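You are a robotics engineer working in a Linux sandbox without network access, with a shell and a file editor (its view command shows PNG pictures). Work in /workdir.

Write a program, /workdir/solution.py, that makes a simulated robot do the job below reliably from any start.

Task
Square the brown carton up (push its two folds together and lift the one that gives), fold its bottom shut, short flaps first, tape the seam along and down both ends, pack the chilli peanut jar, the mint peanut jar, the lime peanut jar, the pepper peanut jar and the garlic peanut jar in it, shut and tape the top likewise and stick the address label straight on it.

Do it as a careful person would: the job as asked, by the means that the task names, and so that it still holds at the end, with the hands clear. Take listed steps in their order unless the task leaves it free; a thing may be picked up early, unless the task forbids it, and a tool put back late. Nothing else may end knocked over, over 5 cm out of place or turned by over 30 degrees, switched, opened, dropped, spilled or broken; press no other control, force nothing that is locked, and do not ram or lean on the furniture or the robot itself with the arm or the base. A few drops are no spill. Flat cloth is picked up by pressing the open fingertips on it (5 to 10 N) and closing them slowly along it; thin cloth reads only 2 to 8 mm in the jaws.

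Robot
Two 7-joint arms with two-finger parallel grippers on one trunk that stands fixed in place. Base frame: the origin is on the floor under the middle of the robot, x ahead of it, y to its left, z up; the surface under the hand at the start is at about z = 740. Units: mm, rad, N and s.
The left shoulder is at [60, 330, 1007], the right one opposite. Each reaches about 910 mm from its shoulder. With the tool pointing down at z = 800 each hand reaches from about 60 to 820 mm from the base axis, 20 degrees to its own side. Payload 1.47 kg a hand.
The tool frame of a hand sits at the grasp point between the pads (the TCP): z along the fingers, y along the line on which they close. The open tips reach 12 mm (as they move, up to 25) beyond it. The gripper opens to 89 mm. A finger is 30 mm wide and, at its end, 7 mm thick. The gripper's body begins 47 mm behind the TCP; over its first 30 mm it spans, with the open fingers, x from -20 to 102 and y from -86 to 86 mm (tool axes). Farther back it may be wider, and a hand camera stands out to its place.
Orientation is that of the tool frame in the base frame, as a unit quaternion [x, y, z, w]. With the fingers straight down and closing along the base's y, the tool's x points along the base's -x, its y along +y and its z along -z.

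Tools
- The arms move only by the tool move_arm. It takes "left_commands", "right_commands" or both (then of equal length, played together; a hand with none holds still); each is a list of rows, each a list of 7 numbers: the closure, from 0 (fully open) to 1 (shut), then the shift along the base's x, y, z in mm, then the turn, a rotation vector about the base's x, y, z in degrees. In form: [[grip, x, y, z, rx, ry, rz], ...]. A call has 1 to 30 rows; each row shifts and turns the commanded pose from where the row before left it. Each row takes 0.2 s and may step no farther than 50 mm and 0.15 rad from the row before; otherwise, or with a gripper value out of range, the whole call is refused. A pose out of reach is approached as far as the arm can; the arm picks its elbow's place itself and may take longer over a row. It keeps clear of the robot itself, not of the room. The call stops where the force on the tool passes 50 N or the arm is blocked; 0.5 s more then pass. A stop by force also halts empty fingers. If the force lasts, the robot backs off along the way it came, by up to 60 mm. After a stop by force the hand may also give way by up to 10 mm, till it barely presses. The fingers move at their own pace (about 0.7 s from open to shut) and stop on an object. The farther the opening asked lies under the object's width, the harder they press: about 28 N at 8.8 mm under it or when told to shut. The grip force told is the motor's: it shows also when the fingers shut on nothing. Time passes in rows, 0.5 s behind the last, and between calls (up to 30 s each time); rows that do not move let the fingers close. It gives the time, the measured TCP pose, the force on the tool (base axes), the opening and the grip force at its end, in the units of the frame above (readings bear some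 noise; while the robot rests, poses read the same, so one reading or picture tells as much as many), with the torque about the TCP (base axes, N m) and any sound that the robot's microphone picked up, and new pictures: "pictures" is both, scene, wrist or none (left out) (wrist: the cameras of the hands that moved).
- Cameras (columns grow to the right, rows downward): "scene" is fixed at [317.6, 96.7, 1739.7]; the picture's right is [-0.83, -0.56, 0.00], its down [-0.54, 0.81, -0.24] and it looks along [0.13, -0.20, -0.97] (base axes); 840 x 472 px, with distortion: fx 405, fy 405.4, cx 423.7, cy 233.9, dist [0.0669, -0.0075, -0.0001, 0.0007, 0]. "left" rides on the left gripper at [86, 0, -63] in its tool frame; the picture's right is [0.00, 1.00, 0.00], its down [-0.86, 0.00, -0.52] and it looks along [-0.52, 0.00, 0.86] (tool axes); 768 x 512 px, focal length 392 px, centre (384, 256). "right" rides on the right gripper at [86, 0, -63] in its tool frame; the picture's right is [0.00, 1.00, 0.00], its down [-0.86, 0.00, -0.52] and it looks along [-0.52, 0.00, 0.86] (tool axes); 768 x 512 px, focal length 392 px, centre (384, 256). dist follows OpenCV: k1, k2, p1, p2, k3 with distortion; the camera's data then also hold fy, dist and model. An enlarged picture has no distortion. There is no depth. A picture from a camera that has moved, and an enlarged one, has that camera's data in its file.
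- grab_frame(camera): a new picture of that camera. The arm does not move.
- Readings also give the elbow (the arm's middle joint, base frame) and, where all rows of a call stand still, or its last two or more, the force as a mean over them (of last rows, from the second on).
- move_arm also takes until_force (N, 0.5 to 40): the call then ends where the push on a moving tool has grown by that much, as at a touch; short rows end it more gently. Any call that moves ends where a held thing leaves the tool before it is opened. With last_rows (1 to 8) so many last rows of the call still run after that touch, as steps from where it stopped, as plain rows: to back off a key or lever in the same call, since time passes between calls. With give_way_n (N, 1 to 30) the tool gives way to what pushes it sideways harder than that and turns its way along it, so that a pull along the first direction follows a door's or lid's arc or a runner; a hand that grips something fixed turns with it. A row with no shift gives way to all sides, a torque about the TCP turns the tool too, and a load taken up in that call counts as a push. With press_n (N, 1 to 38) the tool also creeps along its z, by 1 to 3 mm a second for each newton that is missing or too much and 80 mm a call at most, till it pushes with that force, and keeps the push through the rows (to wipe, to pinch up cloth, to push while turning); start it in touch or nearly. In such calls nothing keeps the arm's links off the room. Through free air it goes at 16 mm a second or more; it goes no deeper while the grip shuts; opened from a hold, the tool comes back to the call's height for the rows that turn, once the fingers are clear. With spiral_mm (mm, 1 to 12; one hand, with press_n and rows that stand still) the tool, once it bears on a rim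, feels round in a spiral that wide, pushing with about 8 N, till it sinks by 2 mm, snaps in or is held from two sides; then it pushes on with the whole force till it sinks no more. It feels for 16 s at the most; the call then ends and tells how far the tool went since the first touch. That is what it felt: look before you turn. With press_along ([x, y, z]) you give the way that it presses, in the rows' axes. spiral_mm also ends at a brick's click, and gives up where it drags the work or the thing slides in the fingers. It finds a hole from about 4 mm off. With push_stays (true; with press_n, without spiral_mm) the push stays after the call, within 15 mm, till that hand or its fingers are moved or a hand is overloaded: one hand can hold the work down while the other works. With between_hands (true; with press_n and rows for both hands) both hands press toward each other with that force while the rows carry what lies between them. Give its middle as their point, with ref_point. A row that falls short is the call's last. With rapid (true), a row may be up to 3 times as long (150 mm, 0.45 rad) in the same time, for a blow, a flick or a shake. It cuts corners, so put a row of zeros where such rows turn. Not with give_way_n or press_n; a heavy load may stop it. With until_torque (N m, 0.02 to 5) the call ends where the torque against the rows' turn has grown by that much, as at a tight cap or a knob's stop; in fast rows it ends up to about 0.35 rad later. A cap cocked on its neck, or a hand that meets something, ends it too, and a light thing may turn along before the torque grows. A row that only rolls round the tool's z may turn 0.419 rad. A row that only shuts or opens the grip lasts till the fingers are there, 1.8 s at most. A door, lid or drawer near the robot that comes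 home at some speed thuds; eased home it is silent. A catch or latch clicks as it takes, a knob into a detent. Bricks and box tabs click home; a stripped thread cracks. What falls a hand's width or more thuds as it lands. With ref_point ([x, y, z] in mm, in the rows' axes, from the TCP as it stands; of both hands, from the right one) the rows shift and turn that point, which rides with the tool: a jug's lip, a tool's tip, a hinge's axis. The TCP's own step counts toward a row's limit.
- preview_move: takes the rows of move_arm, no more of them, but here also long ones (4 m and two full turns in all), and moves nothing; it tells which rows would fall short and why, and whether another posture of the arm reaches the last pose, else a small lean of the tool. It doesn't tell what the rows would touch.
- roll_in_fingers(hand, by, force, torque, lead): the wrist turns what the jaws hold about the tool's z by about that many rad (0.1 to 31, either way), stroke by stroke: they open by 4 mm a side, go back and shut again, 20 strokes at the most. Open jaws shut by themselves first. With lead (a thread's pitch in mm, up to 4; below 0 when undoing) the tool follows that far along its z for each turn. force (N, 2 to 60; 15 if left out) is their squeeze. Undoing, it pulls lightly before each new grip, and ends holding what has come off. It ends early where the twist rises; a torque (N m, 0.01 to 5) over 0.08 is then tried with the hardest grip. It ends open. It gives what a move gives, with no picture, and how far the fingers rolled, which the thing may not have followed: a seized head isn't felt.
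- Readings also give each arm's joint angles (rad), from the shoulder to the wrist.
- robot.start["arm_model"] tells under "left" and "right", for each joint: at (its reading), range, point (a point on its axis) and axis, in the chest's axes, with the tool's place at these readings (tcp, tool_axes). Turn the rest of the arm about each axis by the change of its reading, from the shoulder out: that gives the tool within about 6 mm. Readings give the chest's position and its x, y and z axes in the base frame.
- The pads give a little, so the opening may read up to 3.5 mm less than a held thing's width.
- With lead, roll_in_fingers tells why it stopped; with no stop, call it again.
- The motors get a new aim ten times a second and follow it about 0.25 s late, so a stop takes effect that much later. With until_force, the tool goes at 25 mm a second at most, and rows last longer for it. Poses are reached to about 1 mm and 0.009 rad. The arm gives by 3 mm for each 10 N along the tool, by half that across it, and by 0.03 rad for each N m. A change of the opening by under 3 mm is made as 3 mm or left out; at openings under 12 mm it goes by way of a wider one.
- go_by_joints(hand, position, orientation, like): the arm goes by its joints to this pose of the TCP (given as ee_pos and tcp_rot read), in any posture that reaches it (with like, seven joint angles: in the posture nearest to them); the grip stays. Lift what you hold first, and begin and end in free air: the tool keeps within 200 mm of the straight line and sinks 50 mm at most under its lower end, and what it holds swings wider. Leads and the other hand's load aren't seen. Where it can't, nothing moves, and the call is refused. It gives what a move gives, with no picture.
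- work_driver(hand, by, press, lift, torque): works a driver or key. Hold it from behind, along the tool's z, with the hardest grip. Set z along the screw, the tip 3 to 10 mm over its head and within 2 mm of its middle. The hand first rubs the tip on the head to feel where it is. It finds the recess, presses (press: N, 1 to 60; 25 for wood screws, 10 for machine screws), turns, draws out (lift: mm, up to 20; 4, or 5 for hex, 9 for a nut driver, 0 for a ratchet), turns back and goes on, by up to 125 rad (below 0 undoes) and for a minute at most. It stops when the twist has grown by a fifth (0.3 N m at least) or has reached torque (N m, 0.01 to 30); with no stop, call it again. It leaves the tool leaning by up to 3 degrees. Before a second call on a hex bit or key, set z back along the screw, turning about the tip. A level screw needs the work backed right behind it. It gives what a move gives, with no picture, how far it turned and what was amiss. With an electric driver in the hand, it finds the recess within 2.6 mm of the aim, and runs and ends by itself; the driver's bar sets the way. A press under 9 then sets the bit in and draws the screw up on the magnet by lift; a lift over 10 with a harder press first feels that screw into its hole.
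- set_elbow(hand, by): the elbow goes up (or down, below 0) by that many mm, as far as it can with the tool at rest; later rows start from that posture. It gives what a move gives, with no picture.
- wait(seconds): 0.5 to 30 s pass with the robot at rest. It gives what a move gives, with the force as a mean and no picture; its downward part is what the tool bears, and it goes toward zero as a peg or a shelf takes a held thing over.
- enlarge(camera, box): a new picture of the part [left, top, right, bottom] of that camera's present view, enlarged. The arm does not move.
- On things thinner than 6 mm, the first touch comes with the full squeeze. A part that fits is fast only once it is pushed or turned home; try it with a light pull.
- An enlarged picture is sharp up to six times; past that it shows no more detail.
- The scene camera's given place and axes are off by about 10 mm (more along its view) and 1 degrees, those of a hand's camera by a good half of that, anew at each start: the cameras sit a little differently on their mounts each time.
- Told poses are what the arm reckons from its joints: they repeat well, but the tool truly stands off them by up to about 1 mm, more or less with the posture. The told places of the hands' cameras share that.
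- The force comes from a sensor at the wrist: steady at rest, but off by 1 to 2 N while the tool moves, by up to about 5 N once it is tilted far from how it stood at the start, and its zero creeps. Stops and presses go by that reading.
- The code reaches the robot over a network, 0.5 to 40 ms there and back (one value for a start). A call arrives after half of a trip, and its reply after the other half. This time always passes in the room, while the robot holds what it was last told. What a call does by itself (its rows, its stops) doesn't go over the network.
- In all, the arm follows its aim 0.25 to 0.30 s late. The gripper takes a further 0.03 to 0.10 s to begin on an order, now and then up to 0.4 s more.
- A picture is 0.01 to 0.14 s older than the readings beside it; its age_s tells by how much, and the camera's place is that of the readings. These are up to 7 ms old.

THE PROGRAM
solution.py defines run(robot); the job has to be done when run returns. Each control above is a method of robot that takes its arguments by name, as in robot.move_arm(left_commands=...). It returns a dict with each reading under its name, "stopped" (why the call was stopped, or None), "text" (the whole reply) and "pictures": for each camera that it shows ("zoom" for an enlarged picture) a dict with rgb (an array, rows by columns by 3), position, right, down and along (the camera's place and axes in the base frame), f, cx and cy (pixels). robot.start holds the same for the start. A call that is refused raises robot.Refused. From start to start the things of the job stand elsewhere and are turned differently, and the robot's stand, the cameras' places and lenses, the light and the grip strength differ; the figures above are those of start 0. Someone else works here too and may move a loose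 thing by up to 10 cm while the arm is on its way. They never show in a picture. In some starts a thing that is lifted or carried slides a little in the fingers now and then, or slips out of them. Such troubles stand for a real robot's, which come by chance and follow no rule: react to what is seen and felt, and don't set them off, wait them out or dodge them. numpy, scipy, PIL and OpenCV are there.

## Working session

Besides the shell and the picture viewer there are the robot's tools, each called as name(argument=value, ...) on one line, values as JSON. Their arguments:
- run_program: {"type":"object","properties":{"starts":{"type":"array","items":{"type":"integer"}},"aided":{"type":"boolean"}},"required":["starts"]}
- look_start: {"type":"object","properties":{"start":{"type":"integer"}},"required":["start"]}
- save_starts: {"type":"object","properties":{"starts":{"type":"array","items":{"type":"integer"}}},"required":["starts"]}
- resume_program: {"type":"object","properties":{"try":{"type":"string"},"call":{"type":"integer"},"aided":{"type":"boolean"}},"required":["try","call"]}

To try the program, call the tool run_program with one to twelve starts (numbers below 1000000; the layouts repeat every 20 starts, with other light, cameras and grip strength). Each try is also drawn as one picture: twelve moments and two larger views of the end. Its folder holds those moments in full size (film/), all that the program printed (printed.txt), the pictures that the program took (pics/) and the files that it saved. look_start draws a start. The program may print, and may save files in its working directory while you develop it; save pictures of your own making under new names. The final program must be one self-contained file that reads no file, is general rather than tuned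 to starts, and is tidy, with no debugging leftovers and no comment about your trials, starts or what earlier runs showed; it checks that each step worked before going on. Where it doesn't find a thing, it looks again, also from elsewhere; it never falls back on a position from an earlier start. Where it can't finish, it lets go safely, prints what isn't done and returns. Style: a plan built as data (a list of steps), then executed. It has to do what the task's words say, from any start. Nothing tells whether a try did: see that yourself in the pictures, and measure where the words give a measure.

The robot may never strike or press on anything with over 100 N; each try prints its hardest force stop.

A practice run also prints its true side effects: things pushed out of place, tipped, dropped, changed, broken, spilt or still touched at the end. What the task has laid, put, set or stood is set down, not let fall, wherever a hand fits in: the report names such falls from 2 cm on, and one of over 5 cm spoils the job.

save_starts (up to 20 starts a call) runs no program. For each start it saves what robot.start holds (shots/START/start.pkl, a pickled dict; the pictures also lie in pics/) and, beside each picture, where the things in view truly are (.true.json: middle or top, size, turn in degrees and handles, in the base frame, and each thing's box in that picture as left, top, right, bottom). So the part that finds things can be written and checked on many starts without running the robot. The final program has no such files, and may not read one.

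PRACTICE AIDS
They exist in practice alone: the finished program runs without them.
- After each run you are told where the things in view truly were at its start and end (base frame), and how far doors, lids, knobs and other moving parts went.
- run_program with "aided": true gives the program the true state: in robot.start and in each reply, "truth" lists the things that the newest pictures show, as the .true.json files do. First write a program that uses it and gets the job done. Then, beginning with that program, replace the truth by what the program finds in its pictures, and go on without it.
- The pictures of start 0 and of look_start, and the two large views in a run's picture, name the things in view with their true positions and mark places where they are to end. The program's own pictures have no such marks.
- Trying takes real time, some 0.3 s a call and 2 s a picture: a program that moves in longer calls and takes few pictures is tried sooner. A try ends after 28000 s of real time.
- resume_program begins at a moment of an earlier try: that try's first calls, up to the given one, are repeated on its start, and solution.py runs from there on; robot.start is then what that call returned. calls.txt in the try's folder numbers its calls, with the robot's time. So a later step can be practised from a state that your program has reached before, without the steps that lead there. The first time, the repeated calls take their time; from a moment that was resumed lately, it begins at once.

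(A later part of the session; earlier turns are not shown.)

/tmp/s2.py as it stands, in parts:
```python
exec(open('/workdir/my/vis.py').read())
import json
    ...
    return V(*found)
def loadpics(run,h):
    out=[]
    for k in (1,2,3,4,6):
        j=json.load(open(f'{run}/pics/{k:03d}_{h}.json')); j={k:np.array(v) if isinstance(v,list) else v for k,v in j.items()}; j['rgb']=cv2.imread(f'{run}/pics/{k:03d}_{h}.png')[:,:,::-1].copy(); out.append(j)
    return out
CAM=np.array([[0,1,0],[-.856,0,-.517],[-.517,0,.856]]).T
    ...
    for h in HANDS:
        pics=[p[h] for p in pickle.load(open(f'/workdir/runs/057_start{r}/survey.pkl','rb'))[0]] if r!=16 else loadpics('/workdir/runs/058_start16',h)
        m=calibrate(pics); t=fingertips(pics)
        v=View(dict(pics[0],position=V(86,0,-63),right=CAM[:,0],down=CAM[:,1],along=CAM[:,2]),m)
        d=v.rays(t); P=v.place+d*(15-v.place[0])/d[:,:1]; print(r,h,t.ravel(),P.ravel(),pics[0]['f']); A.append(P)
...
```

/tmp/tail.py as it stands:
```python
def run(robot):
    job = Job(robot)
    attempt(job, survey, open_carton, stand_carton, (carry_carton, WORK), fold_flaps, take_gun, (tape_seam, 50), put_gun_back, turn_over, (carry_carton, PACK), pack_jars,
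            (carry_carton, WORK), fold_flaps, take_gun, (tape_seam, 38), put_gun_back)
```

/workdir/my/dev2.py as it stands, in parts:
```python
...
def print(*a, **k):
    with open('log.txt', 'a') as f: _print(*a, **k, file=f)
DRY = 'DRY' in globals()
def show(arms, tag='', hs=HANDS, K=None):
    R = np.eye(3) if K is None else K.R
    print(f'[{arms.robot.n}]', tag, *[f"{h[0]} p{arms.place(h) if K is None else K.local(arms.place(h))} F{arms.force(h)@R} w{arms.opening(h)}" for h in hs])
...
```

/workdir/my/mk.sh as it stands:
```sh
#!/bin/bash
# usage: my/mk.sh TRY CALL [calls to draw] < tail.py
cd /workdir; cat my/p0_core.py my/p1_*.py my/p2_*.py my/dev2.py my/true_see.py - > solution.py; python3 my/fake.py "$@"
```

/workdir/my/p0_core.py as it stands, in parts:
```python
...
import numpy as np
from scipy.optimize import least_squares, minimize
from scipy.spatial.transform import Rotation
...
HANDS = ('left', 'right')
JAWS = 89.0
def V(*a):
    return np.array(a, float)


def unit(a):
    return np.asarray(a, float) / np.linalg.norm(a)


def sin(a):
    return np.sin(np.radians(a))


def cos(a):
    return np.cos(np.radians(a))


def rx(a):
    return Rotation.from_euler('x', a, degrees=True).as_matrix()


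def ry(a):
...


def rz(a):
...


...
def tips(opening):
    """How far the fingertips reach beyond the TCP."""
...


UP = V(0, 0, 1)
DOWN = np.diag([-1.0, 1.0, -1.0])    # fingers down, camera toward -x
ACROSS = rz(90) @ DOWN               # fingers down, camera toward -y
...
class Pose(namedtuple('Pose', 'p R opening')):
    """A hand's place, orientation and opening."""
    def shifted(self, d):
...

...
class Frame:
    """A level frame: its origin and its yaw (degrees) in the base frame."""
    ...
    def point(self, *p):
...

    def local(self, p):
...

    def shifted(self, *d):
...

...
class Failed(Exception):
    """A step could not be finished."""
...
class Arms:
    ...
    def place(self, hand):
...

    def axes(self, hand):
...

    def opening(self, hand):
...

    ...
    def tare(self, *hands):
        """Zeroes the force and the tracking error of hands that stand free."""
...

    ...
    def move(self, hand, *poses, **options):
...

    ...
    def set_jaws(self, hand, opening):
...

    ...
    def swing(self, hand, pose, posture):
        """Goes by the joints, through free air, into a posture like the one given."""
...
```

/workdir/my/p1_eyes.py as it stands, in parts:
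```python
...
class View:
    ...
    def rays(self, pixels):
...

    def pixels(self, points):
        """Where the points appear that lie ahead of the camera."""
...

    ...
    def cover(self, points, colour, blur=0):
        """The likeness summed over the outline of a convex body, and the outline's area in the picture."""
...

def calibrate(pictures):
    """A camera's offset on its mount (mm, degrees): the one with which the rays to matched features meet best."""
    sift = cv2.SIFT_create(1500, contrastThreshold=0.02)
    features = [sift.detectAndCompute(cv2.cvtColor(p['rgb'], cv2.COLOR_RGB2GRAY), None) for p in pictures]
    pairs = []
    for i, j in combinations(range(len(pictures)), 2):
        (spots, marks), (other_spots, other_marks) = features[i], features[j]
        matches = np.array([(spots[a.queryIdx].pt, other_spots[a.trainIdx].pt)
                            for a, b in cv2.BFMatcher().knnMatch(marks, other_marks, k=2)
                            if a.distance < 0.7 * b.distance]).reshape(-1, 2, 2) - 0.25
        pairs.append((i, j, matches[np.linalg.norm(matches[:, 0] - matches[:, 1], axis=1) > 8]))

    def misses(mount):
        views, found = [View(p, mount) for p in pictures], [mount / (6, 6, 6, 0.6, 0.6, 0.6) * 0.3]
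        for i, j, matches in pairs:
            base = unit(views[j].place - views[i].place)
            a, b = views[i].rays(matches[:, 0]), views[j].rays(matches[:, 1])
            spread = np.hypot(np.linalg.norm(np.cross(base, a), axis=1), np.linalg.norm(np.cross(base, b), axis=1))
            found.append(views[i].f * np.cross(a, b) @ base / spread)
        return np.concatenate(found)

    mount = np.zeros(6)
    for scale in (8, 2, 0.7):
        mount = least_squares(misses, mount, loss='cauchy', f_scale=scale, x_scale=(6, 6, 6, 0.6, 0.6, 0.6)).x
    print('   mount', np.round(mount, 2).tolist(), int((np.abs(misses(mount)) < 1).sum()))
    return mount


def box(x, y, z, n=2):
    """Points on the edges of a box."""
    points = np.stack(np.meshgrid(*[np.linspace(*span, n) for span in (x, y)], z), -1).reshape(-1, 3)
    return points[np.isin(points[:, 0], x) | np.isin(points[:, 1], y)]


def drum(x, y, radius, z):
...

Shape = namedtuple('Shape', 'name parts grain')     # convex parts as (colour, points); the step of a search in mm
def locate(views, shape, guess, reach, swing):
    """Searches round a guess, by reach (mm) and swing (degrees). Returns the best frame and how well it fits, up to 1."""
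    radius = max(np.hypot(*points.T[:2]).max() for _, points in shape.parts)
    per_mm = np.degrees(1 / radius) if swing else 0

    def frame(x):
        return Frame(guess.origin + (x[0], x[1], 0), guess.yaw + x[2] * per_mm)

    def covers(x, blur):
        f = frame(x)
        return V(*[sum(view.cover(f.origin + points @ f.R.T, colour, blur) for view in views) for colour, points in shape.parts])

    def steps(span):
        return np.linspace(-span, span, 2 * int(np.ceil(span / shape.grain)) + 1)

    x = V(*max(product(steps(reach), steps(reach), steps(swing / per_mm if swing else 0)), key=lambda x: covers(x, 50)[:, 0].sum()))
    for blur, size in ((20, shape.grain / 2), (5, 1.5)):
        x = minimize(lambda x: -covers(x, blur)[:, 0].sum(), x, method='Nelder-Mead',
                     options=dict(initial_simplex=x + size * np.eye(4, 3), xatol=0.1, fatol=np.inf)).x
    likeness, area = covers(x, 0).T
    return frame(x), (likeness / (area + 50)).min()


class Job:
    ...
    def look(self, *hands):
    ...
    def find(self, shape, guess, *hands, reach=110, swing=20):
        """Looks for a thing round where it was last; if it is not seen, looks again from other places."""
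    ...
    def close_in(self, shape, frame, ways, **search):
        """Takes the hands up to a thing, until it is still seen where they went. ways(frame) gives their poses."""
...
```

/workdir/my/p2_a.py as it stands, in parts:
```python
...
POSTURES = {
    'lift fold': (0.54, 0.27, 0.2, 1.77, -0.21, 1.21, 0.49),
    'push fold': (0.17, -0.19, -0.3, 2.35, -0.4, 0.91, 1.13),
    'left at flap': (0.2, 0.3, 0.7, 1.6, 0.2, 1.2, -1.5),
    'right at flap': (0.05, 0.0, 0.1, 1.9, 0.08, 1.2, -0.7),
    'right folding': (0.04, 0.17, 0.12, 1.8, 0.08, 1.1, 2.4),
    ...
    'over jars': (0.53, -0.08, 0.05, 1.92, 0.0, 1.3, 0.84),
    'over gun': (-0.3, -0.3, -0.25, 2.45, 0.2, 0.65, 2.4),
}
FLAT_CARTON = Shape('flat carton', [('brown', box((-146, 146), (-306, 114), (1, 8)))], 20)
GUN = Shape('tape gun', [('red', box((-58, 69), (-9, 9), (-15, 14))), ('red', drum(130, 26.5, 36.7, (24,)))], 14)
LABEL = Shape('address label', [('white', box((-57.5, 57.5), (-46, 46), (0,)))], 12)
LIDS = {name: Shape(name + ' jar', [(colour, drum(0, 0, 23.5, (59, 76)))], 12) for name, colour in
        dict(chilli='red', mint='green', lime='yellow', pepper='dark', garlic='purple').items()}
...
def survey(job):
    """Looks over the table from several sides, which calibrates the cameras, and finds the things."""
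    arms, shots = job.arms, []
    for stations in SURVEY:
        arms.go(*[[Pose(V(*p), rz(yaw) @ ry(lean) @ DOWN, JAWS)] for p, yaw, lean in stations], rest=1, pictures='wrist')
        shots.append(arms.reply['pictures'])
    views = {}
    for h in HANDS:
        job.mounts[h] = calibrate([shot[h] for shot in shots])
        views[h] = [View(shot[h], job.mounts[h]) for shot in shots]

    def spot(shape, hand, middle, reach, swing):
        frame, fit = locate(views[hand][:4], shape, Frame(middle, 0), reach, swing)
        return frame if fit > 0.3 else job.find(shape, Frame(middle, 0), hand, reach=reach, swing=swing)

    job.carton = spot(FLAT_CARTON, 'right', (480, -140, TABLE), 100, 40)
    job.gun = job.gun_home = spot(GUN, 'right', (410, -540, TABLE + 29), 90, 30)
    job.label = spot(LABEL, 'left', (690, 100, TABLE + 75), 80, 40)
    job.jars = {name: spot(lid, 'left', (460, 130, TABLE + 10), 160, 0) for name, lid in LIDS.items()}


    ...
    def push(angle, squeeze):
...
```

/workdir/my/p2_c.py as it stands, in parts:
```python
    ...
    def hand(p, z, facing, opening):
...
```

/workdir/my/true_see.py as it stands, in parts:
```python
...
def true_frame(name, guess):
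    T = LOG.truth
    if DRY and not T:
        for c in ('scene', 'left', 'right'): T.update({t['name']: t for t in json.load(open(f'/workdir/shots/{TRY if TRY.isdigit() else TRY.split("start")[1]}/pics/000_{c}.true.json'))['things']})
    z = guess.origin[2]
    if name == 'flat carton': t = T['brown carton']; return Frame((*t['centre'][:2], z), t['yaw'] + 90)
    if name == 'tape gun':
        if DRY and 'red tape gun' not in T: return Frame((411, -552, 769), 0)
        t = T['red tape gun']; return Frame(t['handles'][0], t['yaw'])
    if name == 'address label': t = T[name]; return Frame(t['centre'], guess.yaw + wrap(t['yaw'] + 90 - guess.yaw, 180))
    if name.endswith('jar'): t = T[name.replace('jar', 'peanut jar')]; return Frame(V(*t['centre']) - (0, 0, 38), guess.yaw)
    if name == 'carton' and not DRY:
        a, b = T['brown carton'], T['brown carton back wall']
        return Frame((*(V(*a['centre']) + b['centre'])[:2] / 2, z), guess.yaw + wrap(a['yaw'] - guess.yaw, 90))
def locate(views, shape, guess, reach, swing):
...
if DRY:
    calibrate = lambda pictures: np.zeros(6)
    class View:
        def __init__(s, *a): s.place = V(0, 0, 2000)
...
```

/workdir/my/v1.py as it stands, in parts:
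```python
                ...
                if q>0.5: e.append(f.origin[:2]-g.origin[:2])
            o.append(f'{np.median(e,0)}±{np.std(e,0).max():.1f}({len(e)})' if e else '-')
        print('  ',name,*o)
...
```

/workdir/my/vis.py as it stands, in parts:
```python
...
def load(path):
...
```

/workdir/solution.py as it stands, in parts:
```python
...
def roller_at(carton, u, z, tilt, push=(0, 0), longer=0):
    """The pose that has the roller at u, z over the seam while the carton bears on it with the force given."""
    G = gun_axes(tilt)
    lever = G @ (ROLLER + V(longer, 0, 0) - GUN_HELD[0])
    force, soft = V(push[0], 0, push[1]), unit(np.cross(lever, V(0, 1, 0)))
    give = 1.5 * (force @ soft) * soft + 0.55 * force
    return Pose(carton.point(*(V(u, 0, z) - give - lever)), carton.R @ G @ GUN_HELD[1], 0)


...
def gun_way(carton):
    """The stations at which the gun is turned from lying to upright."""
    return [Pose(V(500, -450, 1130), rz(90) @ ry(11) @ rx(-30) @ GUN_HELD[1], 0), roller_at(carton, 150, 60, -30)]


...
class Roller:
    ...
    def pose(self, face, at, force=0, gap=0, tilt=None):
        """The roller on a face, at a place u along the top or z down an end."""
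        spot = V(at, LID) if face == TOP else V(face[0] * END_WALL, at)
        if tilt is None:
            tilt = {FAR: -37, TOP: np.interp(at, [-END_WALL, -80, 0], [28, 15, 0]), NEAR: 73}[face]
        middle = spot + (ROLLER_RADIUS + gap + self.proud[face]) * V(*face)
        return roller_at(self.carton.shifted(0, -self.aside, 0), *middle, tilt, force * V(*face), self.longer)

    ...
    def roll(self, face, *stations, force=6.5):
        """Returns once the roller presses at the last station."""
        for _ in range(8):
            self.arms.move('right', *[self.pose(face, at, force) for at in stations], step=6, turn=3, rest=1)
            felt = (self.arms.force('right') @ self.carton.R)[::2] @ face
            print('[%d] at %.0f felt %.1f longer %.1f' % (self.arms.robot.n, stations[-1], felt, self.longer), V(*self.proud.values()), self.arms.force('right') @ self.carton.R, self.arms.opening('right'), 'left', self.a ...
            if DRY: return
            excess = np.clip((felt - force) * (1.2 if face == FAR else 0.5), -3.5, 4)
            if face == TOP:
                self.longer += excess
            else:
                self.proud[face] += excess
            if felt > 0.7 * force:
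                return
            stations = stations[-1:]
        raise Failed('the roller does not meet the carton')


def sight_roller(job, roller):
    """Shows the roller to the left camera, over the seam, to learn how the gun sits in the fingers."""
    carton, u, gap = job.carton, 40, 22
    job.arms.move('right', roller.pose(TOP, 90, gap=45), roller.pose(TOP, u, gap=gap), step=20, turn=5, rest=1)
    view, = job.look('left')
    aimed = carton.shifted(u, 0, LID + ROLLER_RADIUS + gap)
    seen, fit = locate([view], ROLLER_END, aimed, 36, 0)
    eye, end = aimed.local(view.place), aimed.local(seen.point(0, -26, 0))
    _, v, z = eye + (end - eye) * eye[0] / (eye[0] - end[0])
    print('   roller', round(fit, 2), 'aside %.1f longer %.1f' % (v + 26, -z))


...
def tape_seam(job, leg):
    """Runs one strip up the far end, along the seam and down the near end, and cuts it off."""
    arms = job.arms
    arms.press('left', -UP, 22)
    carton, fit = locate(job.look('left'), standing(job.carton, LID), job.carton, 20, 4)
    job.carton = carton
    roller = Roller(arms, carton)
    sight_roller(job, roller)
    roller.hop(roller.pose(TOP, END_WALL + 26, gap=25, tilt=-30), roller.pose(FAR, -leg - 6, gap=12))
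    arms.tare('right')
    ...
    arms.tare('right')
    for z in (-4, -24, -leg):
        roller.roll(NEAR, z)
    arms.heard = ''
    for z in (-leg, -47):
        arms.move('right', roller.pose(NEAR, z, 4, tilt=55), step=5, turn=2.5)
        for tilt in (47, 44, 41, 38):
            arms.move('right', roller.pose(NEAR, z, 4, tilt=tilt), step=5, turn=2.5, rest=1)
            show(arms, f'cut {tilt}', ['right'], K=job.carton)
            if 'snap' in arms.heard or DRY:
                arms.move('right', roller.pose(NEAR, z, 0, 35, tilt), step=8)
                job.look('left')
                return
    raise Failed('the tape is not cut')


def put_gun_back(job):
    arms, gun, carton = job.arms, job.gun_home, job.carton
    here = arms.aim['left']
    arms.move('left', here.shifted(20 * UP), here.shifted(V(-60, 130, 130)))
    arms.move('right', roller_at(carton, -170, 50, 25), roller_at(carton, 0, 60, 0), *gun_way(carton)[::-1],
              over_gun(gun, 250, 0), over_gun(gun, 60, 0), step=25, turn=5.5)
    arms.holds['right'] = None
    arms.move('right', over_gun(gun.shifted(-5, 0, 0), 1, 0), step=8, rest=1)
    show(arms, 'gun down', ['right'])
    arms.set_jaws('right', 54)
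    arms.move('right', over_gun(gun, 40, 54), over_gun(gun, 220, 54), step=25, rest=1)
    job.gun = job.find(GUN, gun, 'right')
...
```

```bash
cd /workdir; python3 - <<'E'
s=open('my/p1_eyes.py').read()
a=s.index('def calibrate'); b=s.index('def box(')
new='''OPEN_TIPS = V((15, -49.4, 12.2), (15, 49.4, 12.2))     # the edges of the open fingertips that face the camera


def fingertips(pictures):
    """Where the open fingertips appear: the fingers are what stays dark in all pictures."""
    grey = np.max([p['rgb'].mean(2) for p in pictures], 0)
    blobs = cv2.connectedComponents((grey < 1.6 * np.percentile(grey[-100:], 10)).astype(np.uint8))[1]
    found = []
    for side in np.split(blobs[-1], 2):
        rows, columns = np.nonzero(blobs == np.bincount(side[side > 0]).argmax())
        top = np.sort(rows)[10]
        found.append((columns[rows == top + 1].mean(), top - 0.5))
    return V(*found)


def calibrate(pictures, hand):
    """A camera's offset on its mount (mm, degrees), from pictures of which the last was taken at the pose given.

    With the right offset the rays to matched features meet, and the fingertips appear where they are.
    """
    sift = cv2.SIFT_create(1500, contrastThreshold=0.02)
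    features = [sift.detectAndCompute(cv2.cvtColor(p['rgb'], cv2.COLOR_RGB2GRAY), None) for p in pictures]
    pairs = []
    for i, j in combinations(range(len(pictures)), 2):
        (spots, marks), (other_spots, other_marks) = features[i], features[j]
        matches = np.array([(spots[a.queryIdx].pt, other_spots[a.trainIdx].pt)
                            for a, b in cv2.BFMatcher().knnMatch(marks, other_marks, k=2)
                            if a.distance < 0.7 * b.distance]).reshape(-1, 2, 2) - 0.25
        pairs.append((i, j, matches[np.linalg.norm(matches[:, 0] - matches[:, 1], axis=1) > 8]))
    seen_tips = fingertips(pictures)

    def misses(mount):
        views, found = [View(p, mount) for p in pictures], [mount / (6, 6, 6, 0.6, 0.6, 0.6) * 0.3]
        found.append(np.tile((views[-1].pixels(hand.p + OPEN_TIPS @ hand.R.T) - seen_tips).ravel(), 25) / 2)
        for i, j, matches in pairs:
            base = unit(views[j].place - views[i].place)
            a, b = views[i].rays(matches[:, 0]), views[j].rays(matches[:, 1])
            spread = np.hypot(np.linalg.norm(np.cross(base, a), axis=1), np.linalg.norm(np.cross(base, b), axis=1))
            found.append(views[i].f * np.cross(a, b) @ base / spread)
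        return np.concatenate(found)

    mount = np.zeros(6)
    for scale in (30, 8, 2, 0.7):
        mount = least_squares(misses, mount, loss='cauchy', f_scale=scale, x_scale=(6, 6, 6, 0.6, 0.6, 0.6)).x
    print('   mount', np.round(mount, 2).tolist(), int((np.abs(misses(mount)) < 1).sum()), np.round(misses(mount)[6:10] * 2, 1))
    return mount


'''
open('my/p1_eyes.py','w').write(s[:a]+new+s[b:])
s=open('my/p2_a.py').read()
s=s.replace("calibrate([shot[h] for shot in shots])","calibrate([shot[h] for shot in shots], Pose(arms.place(h), arms.axes(h), JAWS))")
open('my/p2_a.py','w').write(s)
s=open('my/true_see.py').read()
s=s.replace("calibrate = lambda pictures:","calibrate = lambda *a:")
open('my/true_see.py','w').write(s)
E
cat > /tmp/s3.py <<'E'
exec(open('/workdir/my/vis.py').read())
import json
src=open('/tmp/s2.py').read(); exec(src[src.index('def loadpics'):src.index('A=[]')])
a=np.arctan2(.517,.856); CAM=np.array([[0,1,0],[-np.cos(a),0,-np.sin(a)],[-np.sin(a),0,np.cos(a)]]).T
def handof(p):
    R=np.stack([p[k] for k in ('right','down','along')],1)@CAM.T; return Pose(np.array(p['position'])-R@V(86,0,-63),R,89)
for r in (0,7,10,15,16):
    W={}
    for h in HANDS:
        if r!=16: P,T=pickle.load(open(f'/workdir/runs/057_start{r}/survey.pkl','rb')); pics=[p[h] for p in P]
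        else: pics=loadpics('/workdir/runs/058_start16',h)
        m=calibrate(pics,handof(pics[-1])); W[h]=[View(p,m) for p in pics]
        if r==16 and h=='right':
            j=json.load(open('/workdir/runs/058_start16/pics/104_right.json')); j={k:np.array(v) if isinstance(v,list) else v for k,v in j.items()}; j['rgb']=cv2.imread('/workdir/runs/058_start16/pics/104_right.png')[:,:,::-1].copy()
            g=load('/workdir/runs/058_start16/see_083_tape.pkl')['true']; f,q=locate([View(j,m)],GUN,g,14,5); print('close gun',g.local(f.origin),f.yaw-g.yaw,q)
    if r==16: continue
    o=[]
    for k in range(5):
        e=[]
        for n,S in LIDS.items():
            g=Frame((*T[n+' peanut jar']['centre'][:2],750),0); f,q=locate([W['left'][k]],S,g,12,0)
            if q>0.5: e.append(f.origin[:2]-g.origin[:2])
        o.append(f'{np.median(e,0)}' if e else '-')
    print('  jars',*o)
    g=Frame(T['red tape gun']['handles'][0],T['red tape gun']['yaw'])
    print('  gun',*[g.local(locate([W['right'][k]],GUN,g,14,5)[0].origin)[:2] for k in (1,2,3,4)])
E
python3 /tmp/s3.py
```

```text
   mount [5.47, -5.39, -4.98, -0.32, -0.4, 0.22] 242 [ 0.  -0.1  0.1  0.1]
   mount [2.69, 4.16, -6.91, 0.23, 0.34, 0.49] 331 [ 0.1 -0.2 -0.1  0.3]
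  jars [-1.6 -0.6] [-0.7 -0.1] [-0.3 -0.9] [ 0.6 -0.2] [ 0.7 -0.5]
  gun [-1.7 17.8] [ 0.3 -0.2] [-0.6 -0.2] [-0.9  0.5]
   mount [1.64, -2.71, -12.21, 0.06, -0.09, 0.15] 273 [ 0.  -0.1  0.   0.1]
   mount [-2.37, 3.11, -2.98, 0.31, -0.35, -0.47] 296 [ 0.1  0.3 -0.1 -0.2]
  jars [-0.9  0.2] [-0.7  0.1] [ 0.1 -0.5] [0.7 0.2] [-0.1  0.1]
  gun [0.3 0. ] [0.9 0. ] [-0.5 -0.4] [-1.   0.1]
   mount [3.08, -0.04, 3.72, 0.18, -0.43, 0.01] 312 [ 0.   0.2  0.1 -0.2]
   mount [-5.08, 2.77, 9.89, 0.19, 0.25, 0.1] 311 [ 0.1  0.  -0.1 -0.1]
  jars [-0.4 -0.9] [-0.5 -0.6] [-0.1 -1.2] [ 0.8 -0.6] [ 0.6 -0.7]
  gun [1.  5.7] [ 0.7 -0.5] [ 0.5 -1.5] [ 1.4 -0.3]
   mount [0.19, 1.4, 4.2, 0.09, -0.7, -0.31] 240 [ 0.  -0.1  0.1  0.1]
   mount [3.05, -5.62, -5.52, -0.56, -0.05, 0.1] 287 [-0.   0.3 -0.  -0.2]
  jars [-0.8 -0.3] [-0.7  0.3] [-0.3 -0.2] [0.5 0.1] [-0.  -0.1]
  gun [-1.5 19.1] [-0.5 -0.6] [-0.4 -1. ] [-0.9 -0.4]
   mount [1.64, -4.41, 7.09, -0.01, -0.1, -0.14] 238 [-0.  -0.1  0.   0.1]
   mount [-4.43, -2.85, 6.68, -0.04, -0.82, -0.21] 265 [-0. -0. -0.  0.]
close gun [3.5 0.8 0. ] -0.505154074243984 0.9805927938283383
```

```bash
cd /workdir; cat > /tmp/s4.py <<'E'
exec(open('/workdir/my/vis.py').read())
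import json
src=open('/tmp/s3.py').read(); exec(src[src.index("src=open"):src.index('for r in (0')])
S=[]
for r in (0,7,10,15,16):
    h='right'
    if r!=16: P,T=pickle.load(open(f'/workdir/runs/057_start{r}/survey.pkl','rb')); pics=[p[h] for p in P]; g=Frame(T['red tape gun']['handles'][0],T['red tape gun']['yaw'])
    else: pics=loadpics('/workdir/runs/058_start16',h); g=load('/workdir/runs/058_start16/see_083_tape.pkl')['true']
    m=calibrate(pics,handof(pics[-1])); S+=[(View(p,m),g) for p in pics[2:]]
    if r==16:
        j=json.load(open('/workdir/runs/058_start16/pics/104_right.json')); j={k:np.array(v) if isinstance(v,list) else v for k,v in j.items()}; j['rgb']=cv2.imread('/workdir/runs/058_start16/pics/104_right.png')[:,:,::-1].copy()
        S+=[(View(j,m),g)]*3
def sc(pts): return -sum(v.cover(g.origin+pts@g.R.T,'red',5)[0] for v,g in S)
for f,x0 in ((lambda x:drum(x[0],x[1],x[2],(x[3],)),(130,26.5,36.7,24)),(lambda x:box((x[0],x[1]),(-x[2],x[2]),(x[3],x[4])),(-58,69,9,-15,14))):
    x0=V(*x0); r=minimize(lambda x:sc(f(x)),x0,method='Nelder-Mead',options=dict(initial_simplex=x0+1.5*np.eye(len(x0)+1,len(x0)),xatol=.05,fatol=np.inf)); print(r.x,sc(f(x0)),r.fun)
E
python3 /tmp/s4.py | grep -v mount
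```

```text
[130.1  27.2  37.1  26. ] -9971.467921649493 -11419.299900056234
[-57.6  69.1   9.8 -13.   13.3] -14231.84154785832 -15222.599454779474
```

```bash
cd /workdir; python3 - <<'E'
s=open('my/p2_a.py').read()
s=s.replace("GUN = Shape('tape gun', [('red', box((-58, 69), (-9, 9), (-15, 14))), ('red', drum(130, 26.5, 36.7, (24,)))], 14)","GUN = Shape('tape gun', [('red', box((-57.5, 69), (-10, 10), (-13, 13.5))), ('red', drum(130, 27, 37, (26,)))], 14)")
open('my/p2_a.py','w').write(s)
E
cat > my/p2_b.py <<'E'
# ---------------------------------------------------------------- the tape gun
# The gun's own axes, from its handle: x toward the head, y toward the roll, z up as it lies.

GUN_GRIP, GUN_LEAN = V(45, 0, 1), -33     # the TCP on the handle, and the hand's lean about the line on which it closes
TO_ROLLER, ROLLER_RADIUS = V(191.5, -33.5, 0), 12.0
ROLLER_END = Shape('roller', [('dark', drum(0, 0, ROLLER_RADIUS, (26,)) @ rx(90).T)], 6)
END_WALL, LID = 118.6, 5.0                # the outer faces, from the carton's middle and from its upper hinges
FAR, TOP, NEAR = (1, 0), (0, 1), (-1, 0)  # the outward normals (u, z) of the three faces that take tape


def roller_at(carton, u, z, tilt, push=(0, 0), longer=0, lean=GUN_LEAN):
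    """The pose that has the roller at u, z over the seam while the carton bears on it with the force given.

    With a positive tilt the gun's head points toward the far end.
    """
    gun = np.stack([V(sin(tilt), 0, -cos(tilt)), V(cos(tilt), 0, sin(tilt)), V(0, -1, 0)], 1)
    lever = gun @ (TO_ROLLER + V(longer, 0, 0))
    force, soft = V(push[0], 0, push[1]), unit(np.cross(lever, V(0, 1, 0)))
    give = 1.5 * (force @ soft) * soft + 0.55 * force
    return Pose(carton.point(*(V(u, 0, z) - give - lever)), carton.R @ gun @ ry(lean) @ DOWN, 0)


def over_gun(gun, up, opening):
    return gun.hand(GUN_GRIP + up * UP, ry(GUN_LEAN) @ DOWN, opening, part=(0, 0, 0))


def gun_way(carton):
    """The stations at which the gun is turned from lying to upright."""
    return [Pose(V(500, -450, 1130), rz(90) @ ry(11) @ rx(-30) @ ry(-37) @ DOWN, 0), roller_at(carton, 150, 60, -30)]


def take_gun(job):
    arms = job.arms
    arms.swing('right', over_gun(job.gun, 200, 0), POSTURES['over gun'])
    gun = job.close_in(GUN, job.gun, lambda frame: dict(right=[over_gun(frame, 110, 54)]))
    arms.move('right', over_gun(gun, 80, 54), over_gun(gun, 15, 54), step=25)
    arms.tare('right')
    arms.move('right', over_gun(gun, 0, 54), step=5)
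    show(arms, 'at gun', ['right'])
    arms.set_jaws('right', 0)
    arms.move('right', over_gun(gun, 60, 0), step=8, rest=2)
    arms.holds['right'] = 'tape gun'
    show(arms, 'gun', ['right'])
    arms.move('right', over_gun(gun, 250, 0), *gun_way(job.carton), step=25, turn=5.5)


def find_seam(view, carton):
    """The carton's frame, set on the thin dark line between its long flaps."""
    grey = cv2.GaussianBlur(view.rgb.mean(2), (0, 0), 1.2)
    line = np.minimum(1 - grey / (cv2.morphologyEx(grey, cv2.MORPH_CLOSE, np.ones((15, 15))) + 1), 0.4)
    seam = np.linspace(-100, 100, 60)[:, None] * V(1, 0, 0) + 3.5 * UP

    def darkness(frame):
        return map_coordinates(line, view.pixels(frame.origin + seam @ frame.R.T).T[::-1], order=1).mean()

    found = max((Frame(carton.point(0, v, 0), carton.yaw + yaw) for v in np.arange(-20, 20, 0.5)
                 for yaw in np.arange(-7, 7, 0.25)), key=darkness)
    print('   seam', carton.local(found.origin), found.yaw - carton.yaw, round(darkness(found), 3))
    if darkness(found) < 0.05:
        raise Failed('the seam is not to be seen')
    return found


class Roller:
    """Rolls the gun over the carton's faces, and corrects its aim by what it sees and feels."""

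    def __init__(self, job):
        self.job, self.arms, self.carton = job, job.arms, job.carton
        self.longer, self.lean, self.proud = 0.0, GUN_LEAN - 2, {FAR: -2.0, TOP: 0.0, NEAR: 0.0}

    def pose(self, face, at, force=0, gap=0, tilt=None):
        """The roller on a face, at a place u along the top or z down an end."""
        spot = V(at, LID) if face == TOP else V(face[0] * END_WALL, at)
        if tilt is None:
            tilt = {FAR: -37, TOP: np.interp(at, [-END_WALL, -80, 0], [28, 15, 0]), NEAR: 73}[face]
        middle = spot + (ROLLER_RADIUS + gap + self.proud[face]) * V(*face)
        return roller_at(self.carton, *middle, tilt, force * V(*face), self.longer, self.lean)

    def hop(self, *poses):
        self.arms.move('right', *poses, step=14, turn=5)
        self.arms.tare('right')

    def sight(self):
        """Shows the roller to the left camera, over the seam, and learns how the gun sits in the fingers."""
        u, gap = 5, 18
        aimed = self.carton.shifted(u, 0, LID + ROLLER_RADIUS + gap)
        self.hop(self.pose(TOP, 60, gap=40, tilt=-20), self.pose(TOP, u, gap=gap, tilt=-15))
        for _ in range(4):
            view, = self.job.look('left')
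            seen, fit = locate([view], ROLLER_END, aimed, 36, 0)
            eye, end = aimed.local(view.place), aimed.local(seen.point(0, -26, 0))
            _, v, z = eye + (end - eye) * eye[0] / (eye[0] - end[0]) + V(0, 26, 0)
            print('   roller', round(fit, 2), 'aside %.1f longer %.1f' % (v, -z))
            if DRY: return
            if fit < 0.4:
                break
            self.lean -= np.degrees(v / TO_ROLLER[0])
            self.longer -= z
            if abs(v) < 4:
                return
            self.hop(self.pose(TOP, u, gap=gap, tilt=-15))
        raise Failed('the roller is not to be seen over the seam')

    def press(self, face, at, force):
        """Rolls to a place, and returns once the roller presses there."""
        for _ in range(8):
            self.arms.move('right', self.pose(face, at, force), step=6, turn=3, rest=1)
            felt = (self.arms.force('right') @ self.carton.R)[::2] @ face
            print('[%d] at %.0f felt %.1f longer %.1f' % (self.arms.robot.n, at, felt, self.longer), V(*self.proud.values()), self.arms.force('right') @ self.carton.R, self.arms.opening('right'), 'left', self.arms.force('left') @ self.carton.R)
            if DRY: self.arms.heard += 'rip'; return
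            excess = np.clip((felt - force) * (1.2 if face == FAR else 0.5), -3.5, 4)
            if face == TOP:
                self.longer += excess
            else:
                self.proud[face] += excess
            if felt > 0.7 * force:
                return
        raise Failed('the roller does not meet the carton')

    def lay(self, face, *places, force=6.5):
        """Rolls from place to place. Returns whether tape was heard to unwind on each stretch, and not to break."""
        whole = True
        for at in places:
            self.arms.heard = ''
            self.press(face, at, force)
            whole &= 'rip' in self.arms.heard and 'snap' not in self.arms.heard
        return whole

    def cut(self, leg):
        """Tips the gun until its blade is heard to cut the tape at the near end."""
        self.arms.heard = ''
        for z in (-leg, -47):
            self.arms.move('right', self.pose(NEAR, z, 4, tilt=55), step=5, turn=2.5)
            for tilt in (47, 44, 41, 38):
                self.arms.move('right', self.pose(NEAR, z, 4, tilt=tilt), step=5, turn=2.5, rest=1)
                show(self.arms, f'cut {tilt}', ['right'], K=self.carton)
                if 'snap' in self.arms.heard or DRY:
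                    self.arms.move('right', self.pose(NEAR, z, gap=35, tilt=tilt), step=8)
                    return True
        self.arms.move('right', self.pose(NEAR, -leg, gap=35, tilt=45), step=8)
        return False


def brace(job):
    """Moves the left hand off the seam, and holds the carton down beside it."""
    arms, carton = job.arms, job.carton

    def finger(z):
        return carton.hand((-40, 66, z), rx(-42) @ ACROSS, part=(-15, 0, tips(0)))

    if np.linalg.norm(arms.aim['left'].p - finger(0).p) > 25:
        arms.move('left', arms.aim['left'].shifted(20 * UP), finger(25), finger(8), step=15)
        arms.tare('left')
        arms.move('left', finger(-5), step=4, rest=2)
    arms.press('left', -UP, 22)


def tape_seam(job, leg):
    """Runs one strip up the far end, along the seam and down the near end, and cuts it off."""
    job.arms.press('left', -UP, 22)
    job.carton = find_seam(*job.look('left'), job.carton)
    roller = Roller(job)
    pose, edge = roller.pose, END_WALL - 12
    for _ in range(3):
        roller.sight()
        roller.hop(pose(TOP, 60, gap=30, tilt=-20), pose(TOP, END_WALL + 26, gap=25, tilt=-30), pose(FAR, -leg - 6, gap=12))
        roller.press(FAR, -leg - 6, 6)
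        whole = roller.lay(FAR, -25, -3, force=6)
        roller.hop(pose(FAR, -3, gap=5), pose(FAR, LID + 22, tilt=-30), pose(TOP, edge, gap=8))
        roller.press(TOP, edge, 4.5)
        if not (whole & roller.lay(TOP, 80, 45)):
            continue
        brace(job)
        whole = roller.lay(TOP, 0, -45, -78, -edge)
        roller.hop(pose(TOP, -edge, gap=6), pose(TOP, -END_WALL - 18, gap=3, tilt=50), pose(NEAR, -4, gap=9))
        roller.press(NEAR, -4, 6.5)
        whole &= roller.lay(NEAR, -leg)
        whole &= roller.cut(leg)
        roller.hop(roller_at(job.carton, -170, 50, 25), roller_at(job.carton, 0, 60, 0))
        if whole:
            job.look('left')
            return
    raise Failed('the tape does not lie in one piece along the seam')


def put_gun_back(job):
    arms, gun, carton = job.arms, job.gun_home, job.carton
    here = arms.aim['left']
    arms.move('left', here.shifted(20 * UP), here.shifted(V(-60, 130, 130)))
    arms.move('right', *gun_way(carton)[::-1], over_gun(gun, 250, 0), over_gun(gun, 60, 0), step=25, turn=5.5)
    arms.holds['right'] = None
    arms.move('right', over_gun(gun, 1, 0), step=8, rest=1)
    show(arms, 'gun down', ['right'])
    arms.set_jaws('right', 54)
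    arms.move('right', over_gun(gun, 40, 54), over_gun(gun, 220, 54), step=25, rest=1)
    job.gun = job.find(GUN, gun, 'right')
E
sed -i 's/^from scipy.optimize import least_squares, minimize/from scipy.ndimage import map_coordinates\nfrom scipy.optimize import least_squares, minimize/' my/p0_core.py
python3 - <<'E'
s=open('/workdir/my/true_see.py').read()
s=s.replace("    class View:","    find_seam = lambda view, carton: carton\n    class View:")
open('/workdir/my/true_see.py','w').write(s)
E
my/mk.sh 16 0 < /tmp/tail.py; cat > /tmp/s5.py <<'E'
exec(open('/workdir/my/vis.py').read())
d=load('/workdir/runs/058_start16/see_092_carton.pkl'); t=time.time(); f=find_seam(d['views'][0],d['guess']); print(d['true'].local(f.origin),f.yaw,time.time()-t)
E
python3 /tmp/s5.py
```

```text
call 13: left jars -1.0 link 8 row 4
call 15: left jars -7.0 link 8 row 1
call 16: left jars -4.0 link 8 row 0
call 29: pair -12.0 links (7, 8) row 11
call 31: pair -11.0 links (7, 8) row 0
call 32: pair -4.0 links (7, 8) row 0
call 33: pair 17.0 links (8, 8) row 0
call 70: pair 6.0 links (8, 8) row 8
call 71: pair 23.0 links (8, 8) row 0
call 168 swing left: line -5
call 183: left wall 11.0 link 3 row 13
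call 186: left jars -32.0 link 8 row 6
call 187: left jars -35.0 link 8 row 0
call 256 swing left: pair 18
dry ok 342 calls 592 s {'left': array([-0.4,  0.3,  0.7,  1.8,  0.5,  1.4, -2.1]), 'right': array([-0.5, -0.3, -0.1,  2.5,  0.6,  0.6,  2.1])}
   seam [-0.  -4.5  0. ] 0.75 0.342
[-2.8 -0.9  0. ] -40.84950049231764 0.17197442054748535
```

run_program(starts=[16,3], aided=true)

```text
start 16: the program ran to its end; ended at 288 s after 144 calls; force stops 0; side effects: none; picture: runs/059_start16/film.png
truly, at the start (base frame, mm): brown carton middle [475.0, -125.0, 742.0], turned -90.0 degrees; chilli peanut jar middle [373.0, 166.0, 788.0], turned -99.0 degrees; brown carton inside top [430.0, -125.0, 838.0], turned -90.0 degrees; mint peanut jar middle [419.0, 74.0, 788.0], turned -90.0 degrees; lime peanut jar middle [465.0, 166.0, 788.0], turned -81.0 degrees; pepper peanut jar middle [511.0, 74.0, 788.0], turned -99.0 degrees; garlic peanut jar middle [557.0, 166.0, 788.0], turned -90.0 degrees; address label middle [669.0, 85.0, 815.0], turned -90.0 degrees; brown carton left bottom flap middle [380.0, -105.0, 749.0], turned to 0.0 degrees (shut 90.0, open 0.0); brown carton front bottom flap middle [376.0, -125.0, 742.0], turned to 0.0 degrees (shut 90.0, open 0.0); brown carton left wall middle [475.0, -105.0, 749.0], turned to 2.0 degrees (shut 90.0, open 0.0); jar board middle [465.0, 120.0, 745.0], turned -90.0 degrees; brown carton left top flap middle [570.0, -105.0, 749.0], turned to 0.0 degrees (shut 90.0, open 0.0); brown carton front top flap middle [574.0, -125.0, 742.0], turned to 0.0 degrees (shut 90.0, open 0.0); brown carton back bottom flap middle [376.0, -315.0, 752.0], turned to 0.0 degrees (shut 90.0, open 0.0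); brown carton back wall middle [475.0, -315.0, 752.0], turned to 178.0 degrees (shut 90.0, open 0.0)
truly, at the end (base frame, mm): brown carton middle [581.0, -82.0, 886.0], turned 136.0 degrees; chilli peanut jar middle [373.0, 166.0, 788.0], turned -99.0 degrees; brown carton inside top [514.0, -152.0, 931.0], turned 136.0 degrees; mint peanut jar middle [419.0, 74.0, 788.0], turned -90.0 degrees; lime peanut jar middle [465.0, 166.0, 788.0], turned -81.0 degrees; pepper peanut jar middle [511.0, 74.0, 788.0], turned -99.0 degrees; garlic peanut jar middle [557.0, 166.0, 788.0], turned -90.0 degrees; address label middle [669.0, 85.0, 815.0], turned -90.0 degrees; brown carton right bottom flap middle [461.0, -103.0, 933.0], turned to 90.0 degrees (shut 90.0, open 0.0); brown carton right wall middle [427.0, -68.0, 886.0], turned to 88.0 degrees (shut 90.0, open 0.0); brown carton front bottom flap middle [547.0, -117.0, 937.0], turned to 90.2 degrees (shut 90.0, open 0.0); brown carton back bottom flap middle [475.0, -182.0, 937.0], turned to 90.2 degrees (shut 90.0, open 0.0); brown carton left bottom flap middle [562.0, -196.0, 933.0], turned to 90.0 degrees (shut 90.0, open 0.0); brown carton right top flap middle [428.0, -68.0, 792.0], turned to 0.5 degrees (shut 90.0, open 0.0); red tape gun middle [505.0, -532.0, 769.0], turned 0.0 degrees; brown carton back wall middle [441.0, -216.0, 886.0], turned to 92.0 degrees (shut 90.0, open 0.0)
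truly, parts that move: brown carton left bottom flap turns from 90 (shut) to 0 (open) degrees: 0 at the start, -0.1 to 90 on the way, 90 at the end; brown carton front bottom flap turns from 90 (shut) to 0 (open) degrees: 0 at the start, -5.7 to 90.3 on the way, 90.2 at the end; brown carton left wall turns from 90 (shut) to 0 (open) degrees: 2 at the start, 2 to 128.2 on the way, 88 at the end; brown carton left top flap turns from 90 (shut) to 0 (open) degrees: 0 at the start, 0 to 0.1 on the way, 0.1 at the end; brown carton front top flap turns from 90 (shut) to 0 (open) degrees: 0 at the start, -0.5 to 0 on the way, -0.5 at the end; brown carton back bottom flap turns from 90 (shut) to 0 (open) degrees: 0 at the start, -5.1 to 90.3 on the way, 90.2 at the end; brown carton back wall turns from 90 (shut) to 0 (open) degrees: 178 at the start, 51.8 to 178 on the way, 92 at the end; brown carton back top flap turns from 90 (shut) to 0 (open) degrees: 0 at the start, 0 to 2.3 on the way, 0.9 at the end

start 3: the program ran to its end; ended at 293 s after 150 calls; force stops 0; side effects: none; picture: runs/059_start3/film.png
truly, at the start (base frame, mm): brown carton middle [448.0, -147.0, 742.0], turned -100.0 degrees; chilli peanut jar middle [373.0, 166.0, 788.0], turned -99.0 degrees; brown carton inside top [404.0, -139.0, 838.0], turned -100.0 degrees; mint peanut jar middle [419.0, 74.0, 788.0], turned -90.0 degrees; lime peanut jar middle [465.0, 166.0, 788.0], turned -81.0 degrees; pepper peanut jar middle [511.0, 74.0, 788.0], turned -99.0 degrees; garlic peanut jar middle [557.0, 166.0, 788.0], turned -90.0 degrees; address label middle [683.0, 87.0, 815.0], turned -87.0 degrees; brown carton left bottom flap middle [358.0, -110.0, 749.0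], turned to 0.0 degrees (shut 90.0, open 0.0); brown carton left wall middle [452.0, -127.0, 749.0], turned to 2.0 degrees (shut 90.0, open 0.0); brown carton front bottom flap middle [351.0, -129.0, 742.0], turned to 0.0 degrees (shut 90.0, open 0.0); brown carton left top flap middle [545.0, -144.0, 749.0], turned to 0.0 degrees (shut 90.0, open 0.0); brown carton front top flap middle [545.0, -164.0, 742.0], turned to 0.0 degrees (shut 90.0, open 0.0); brown carton back bottom flap middle [317.0, -316.0, 752.0], turned to 0.0 degrees (shut 90.0, open 0.0); jar board middle [465.0, 120.0, 745.0], turned -90.0 degrees; brown carton back wall middle [414.0, -333.0, 752.0], turned to 178.0 degrees (shut 90.0, open 0.0)
truly, at the end (base frame, mm): brown carton middle [581.0, -85.0, 886.0], turned 136.0 degrees; chilli peanut jar middle [373.0, 166.0, 788.0], turned -99.0 degrees; brown carton inside top [514.0, -154.0, 931.0], turned 136.0 degrees; mint peanut jar middle [419.0, 74.0, 788.0], turned -90.0 degrees; lime peanut jar middle [465.0, 166.0, 788.0], turned -81.0 degrees; pepper peanut jar middle [511.0, 74.0, 788.0], turned -99.0 degrees; garlic peanut jar middle [557.0, 166.0, 788.0], turned -90.0 degrees; address label middle [683.0, 87.0, 815.0], turned -87.0 degrees; brown carton right bottom flap middle [461.0, -105.0, 933.0], turned to 90.0 degrees (shut 90.0, open 0.0); brown carton right wall middle [428.0, -71.0, 886.0], turned to 88.0 degrees (shut 90.0, open 0.0); brown carton front bottom flap middle [548.0, -120.0, 937.0], turned to 90.2 degrees (shut 90.0, open 0.0); brown carton back bottom flap middle [475.0, -185.0, 937.0], turned to 90.2 degrees (shut 90.0, open 0.0); brown carton left bottom flap middle [562.0, -199.0, 933.0], turned to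 90.0 degrees (shut 90.0, open 0.0); brown carton right top flap middle [428.0, -71.0, 792.0], turned to 0.4 degrees (shut 90.0, open 0.0); red tape gun middle [501.0, -544.0, 769.0], turned -15.0 degrees; brown carton back wall middle [441.0, -219.0, 886.0], turned to 92.0 degrees (shut 90.0, open 0.0)
truly, parts that move: brown carton left bottom flap turns from 90 (shut) to 0 (open) degrees: 0 at the start, -0.2 to 90 on the way, 90 at the end; brown carton left wall turns from 90 (shut) to 0 (open) degrees: 2 at the start, 2 to 128.1 on the way, 88 at the end; brown carton front bottom flap turns from 90 (shut) to 0 (open) degrees: 0 at the start, -6.6 to 90.3 on the way, 90.2 at the end; brown carton left top flap turns from 90 (shut) to 0 (open) degrees: 0 at the start, 0 to 0.1 on the way, 0.1 at the end; brown carton front top flap turns from 90 (shut) to 0 (open) degrees: 0 at the start, 0 to 1.1 on the way, 1.1 at the end; brown carton back bottom flap turns from 90 (shut) to 0 (open) degrees: 0 at the start, -6 to 90.3 on the way, 90.2 at the end; brown carton back wall turns from 90 (shut) to 0 (open) degrees: 178 at the start, 51.9 to 178 on the way, 92 at the end; brown carton back top flap turns from 90 (shut) to 0 (open) degrees: 0 at the start, 0 to 2.9 on the way, 1 at the end
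```

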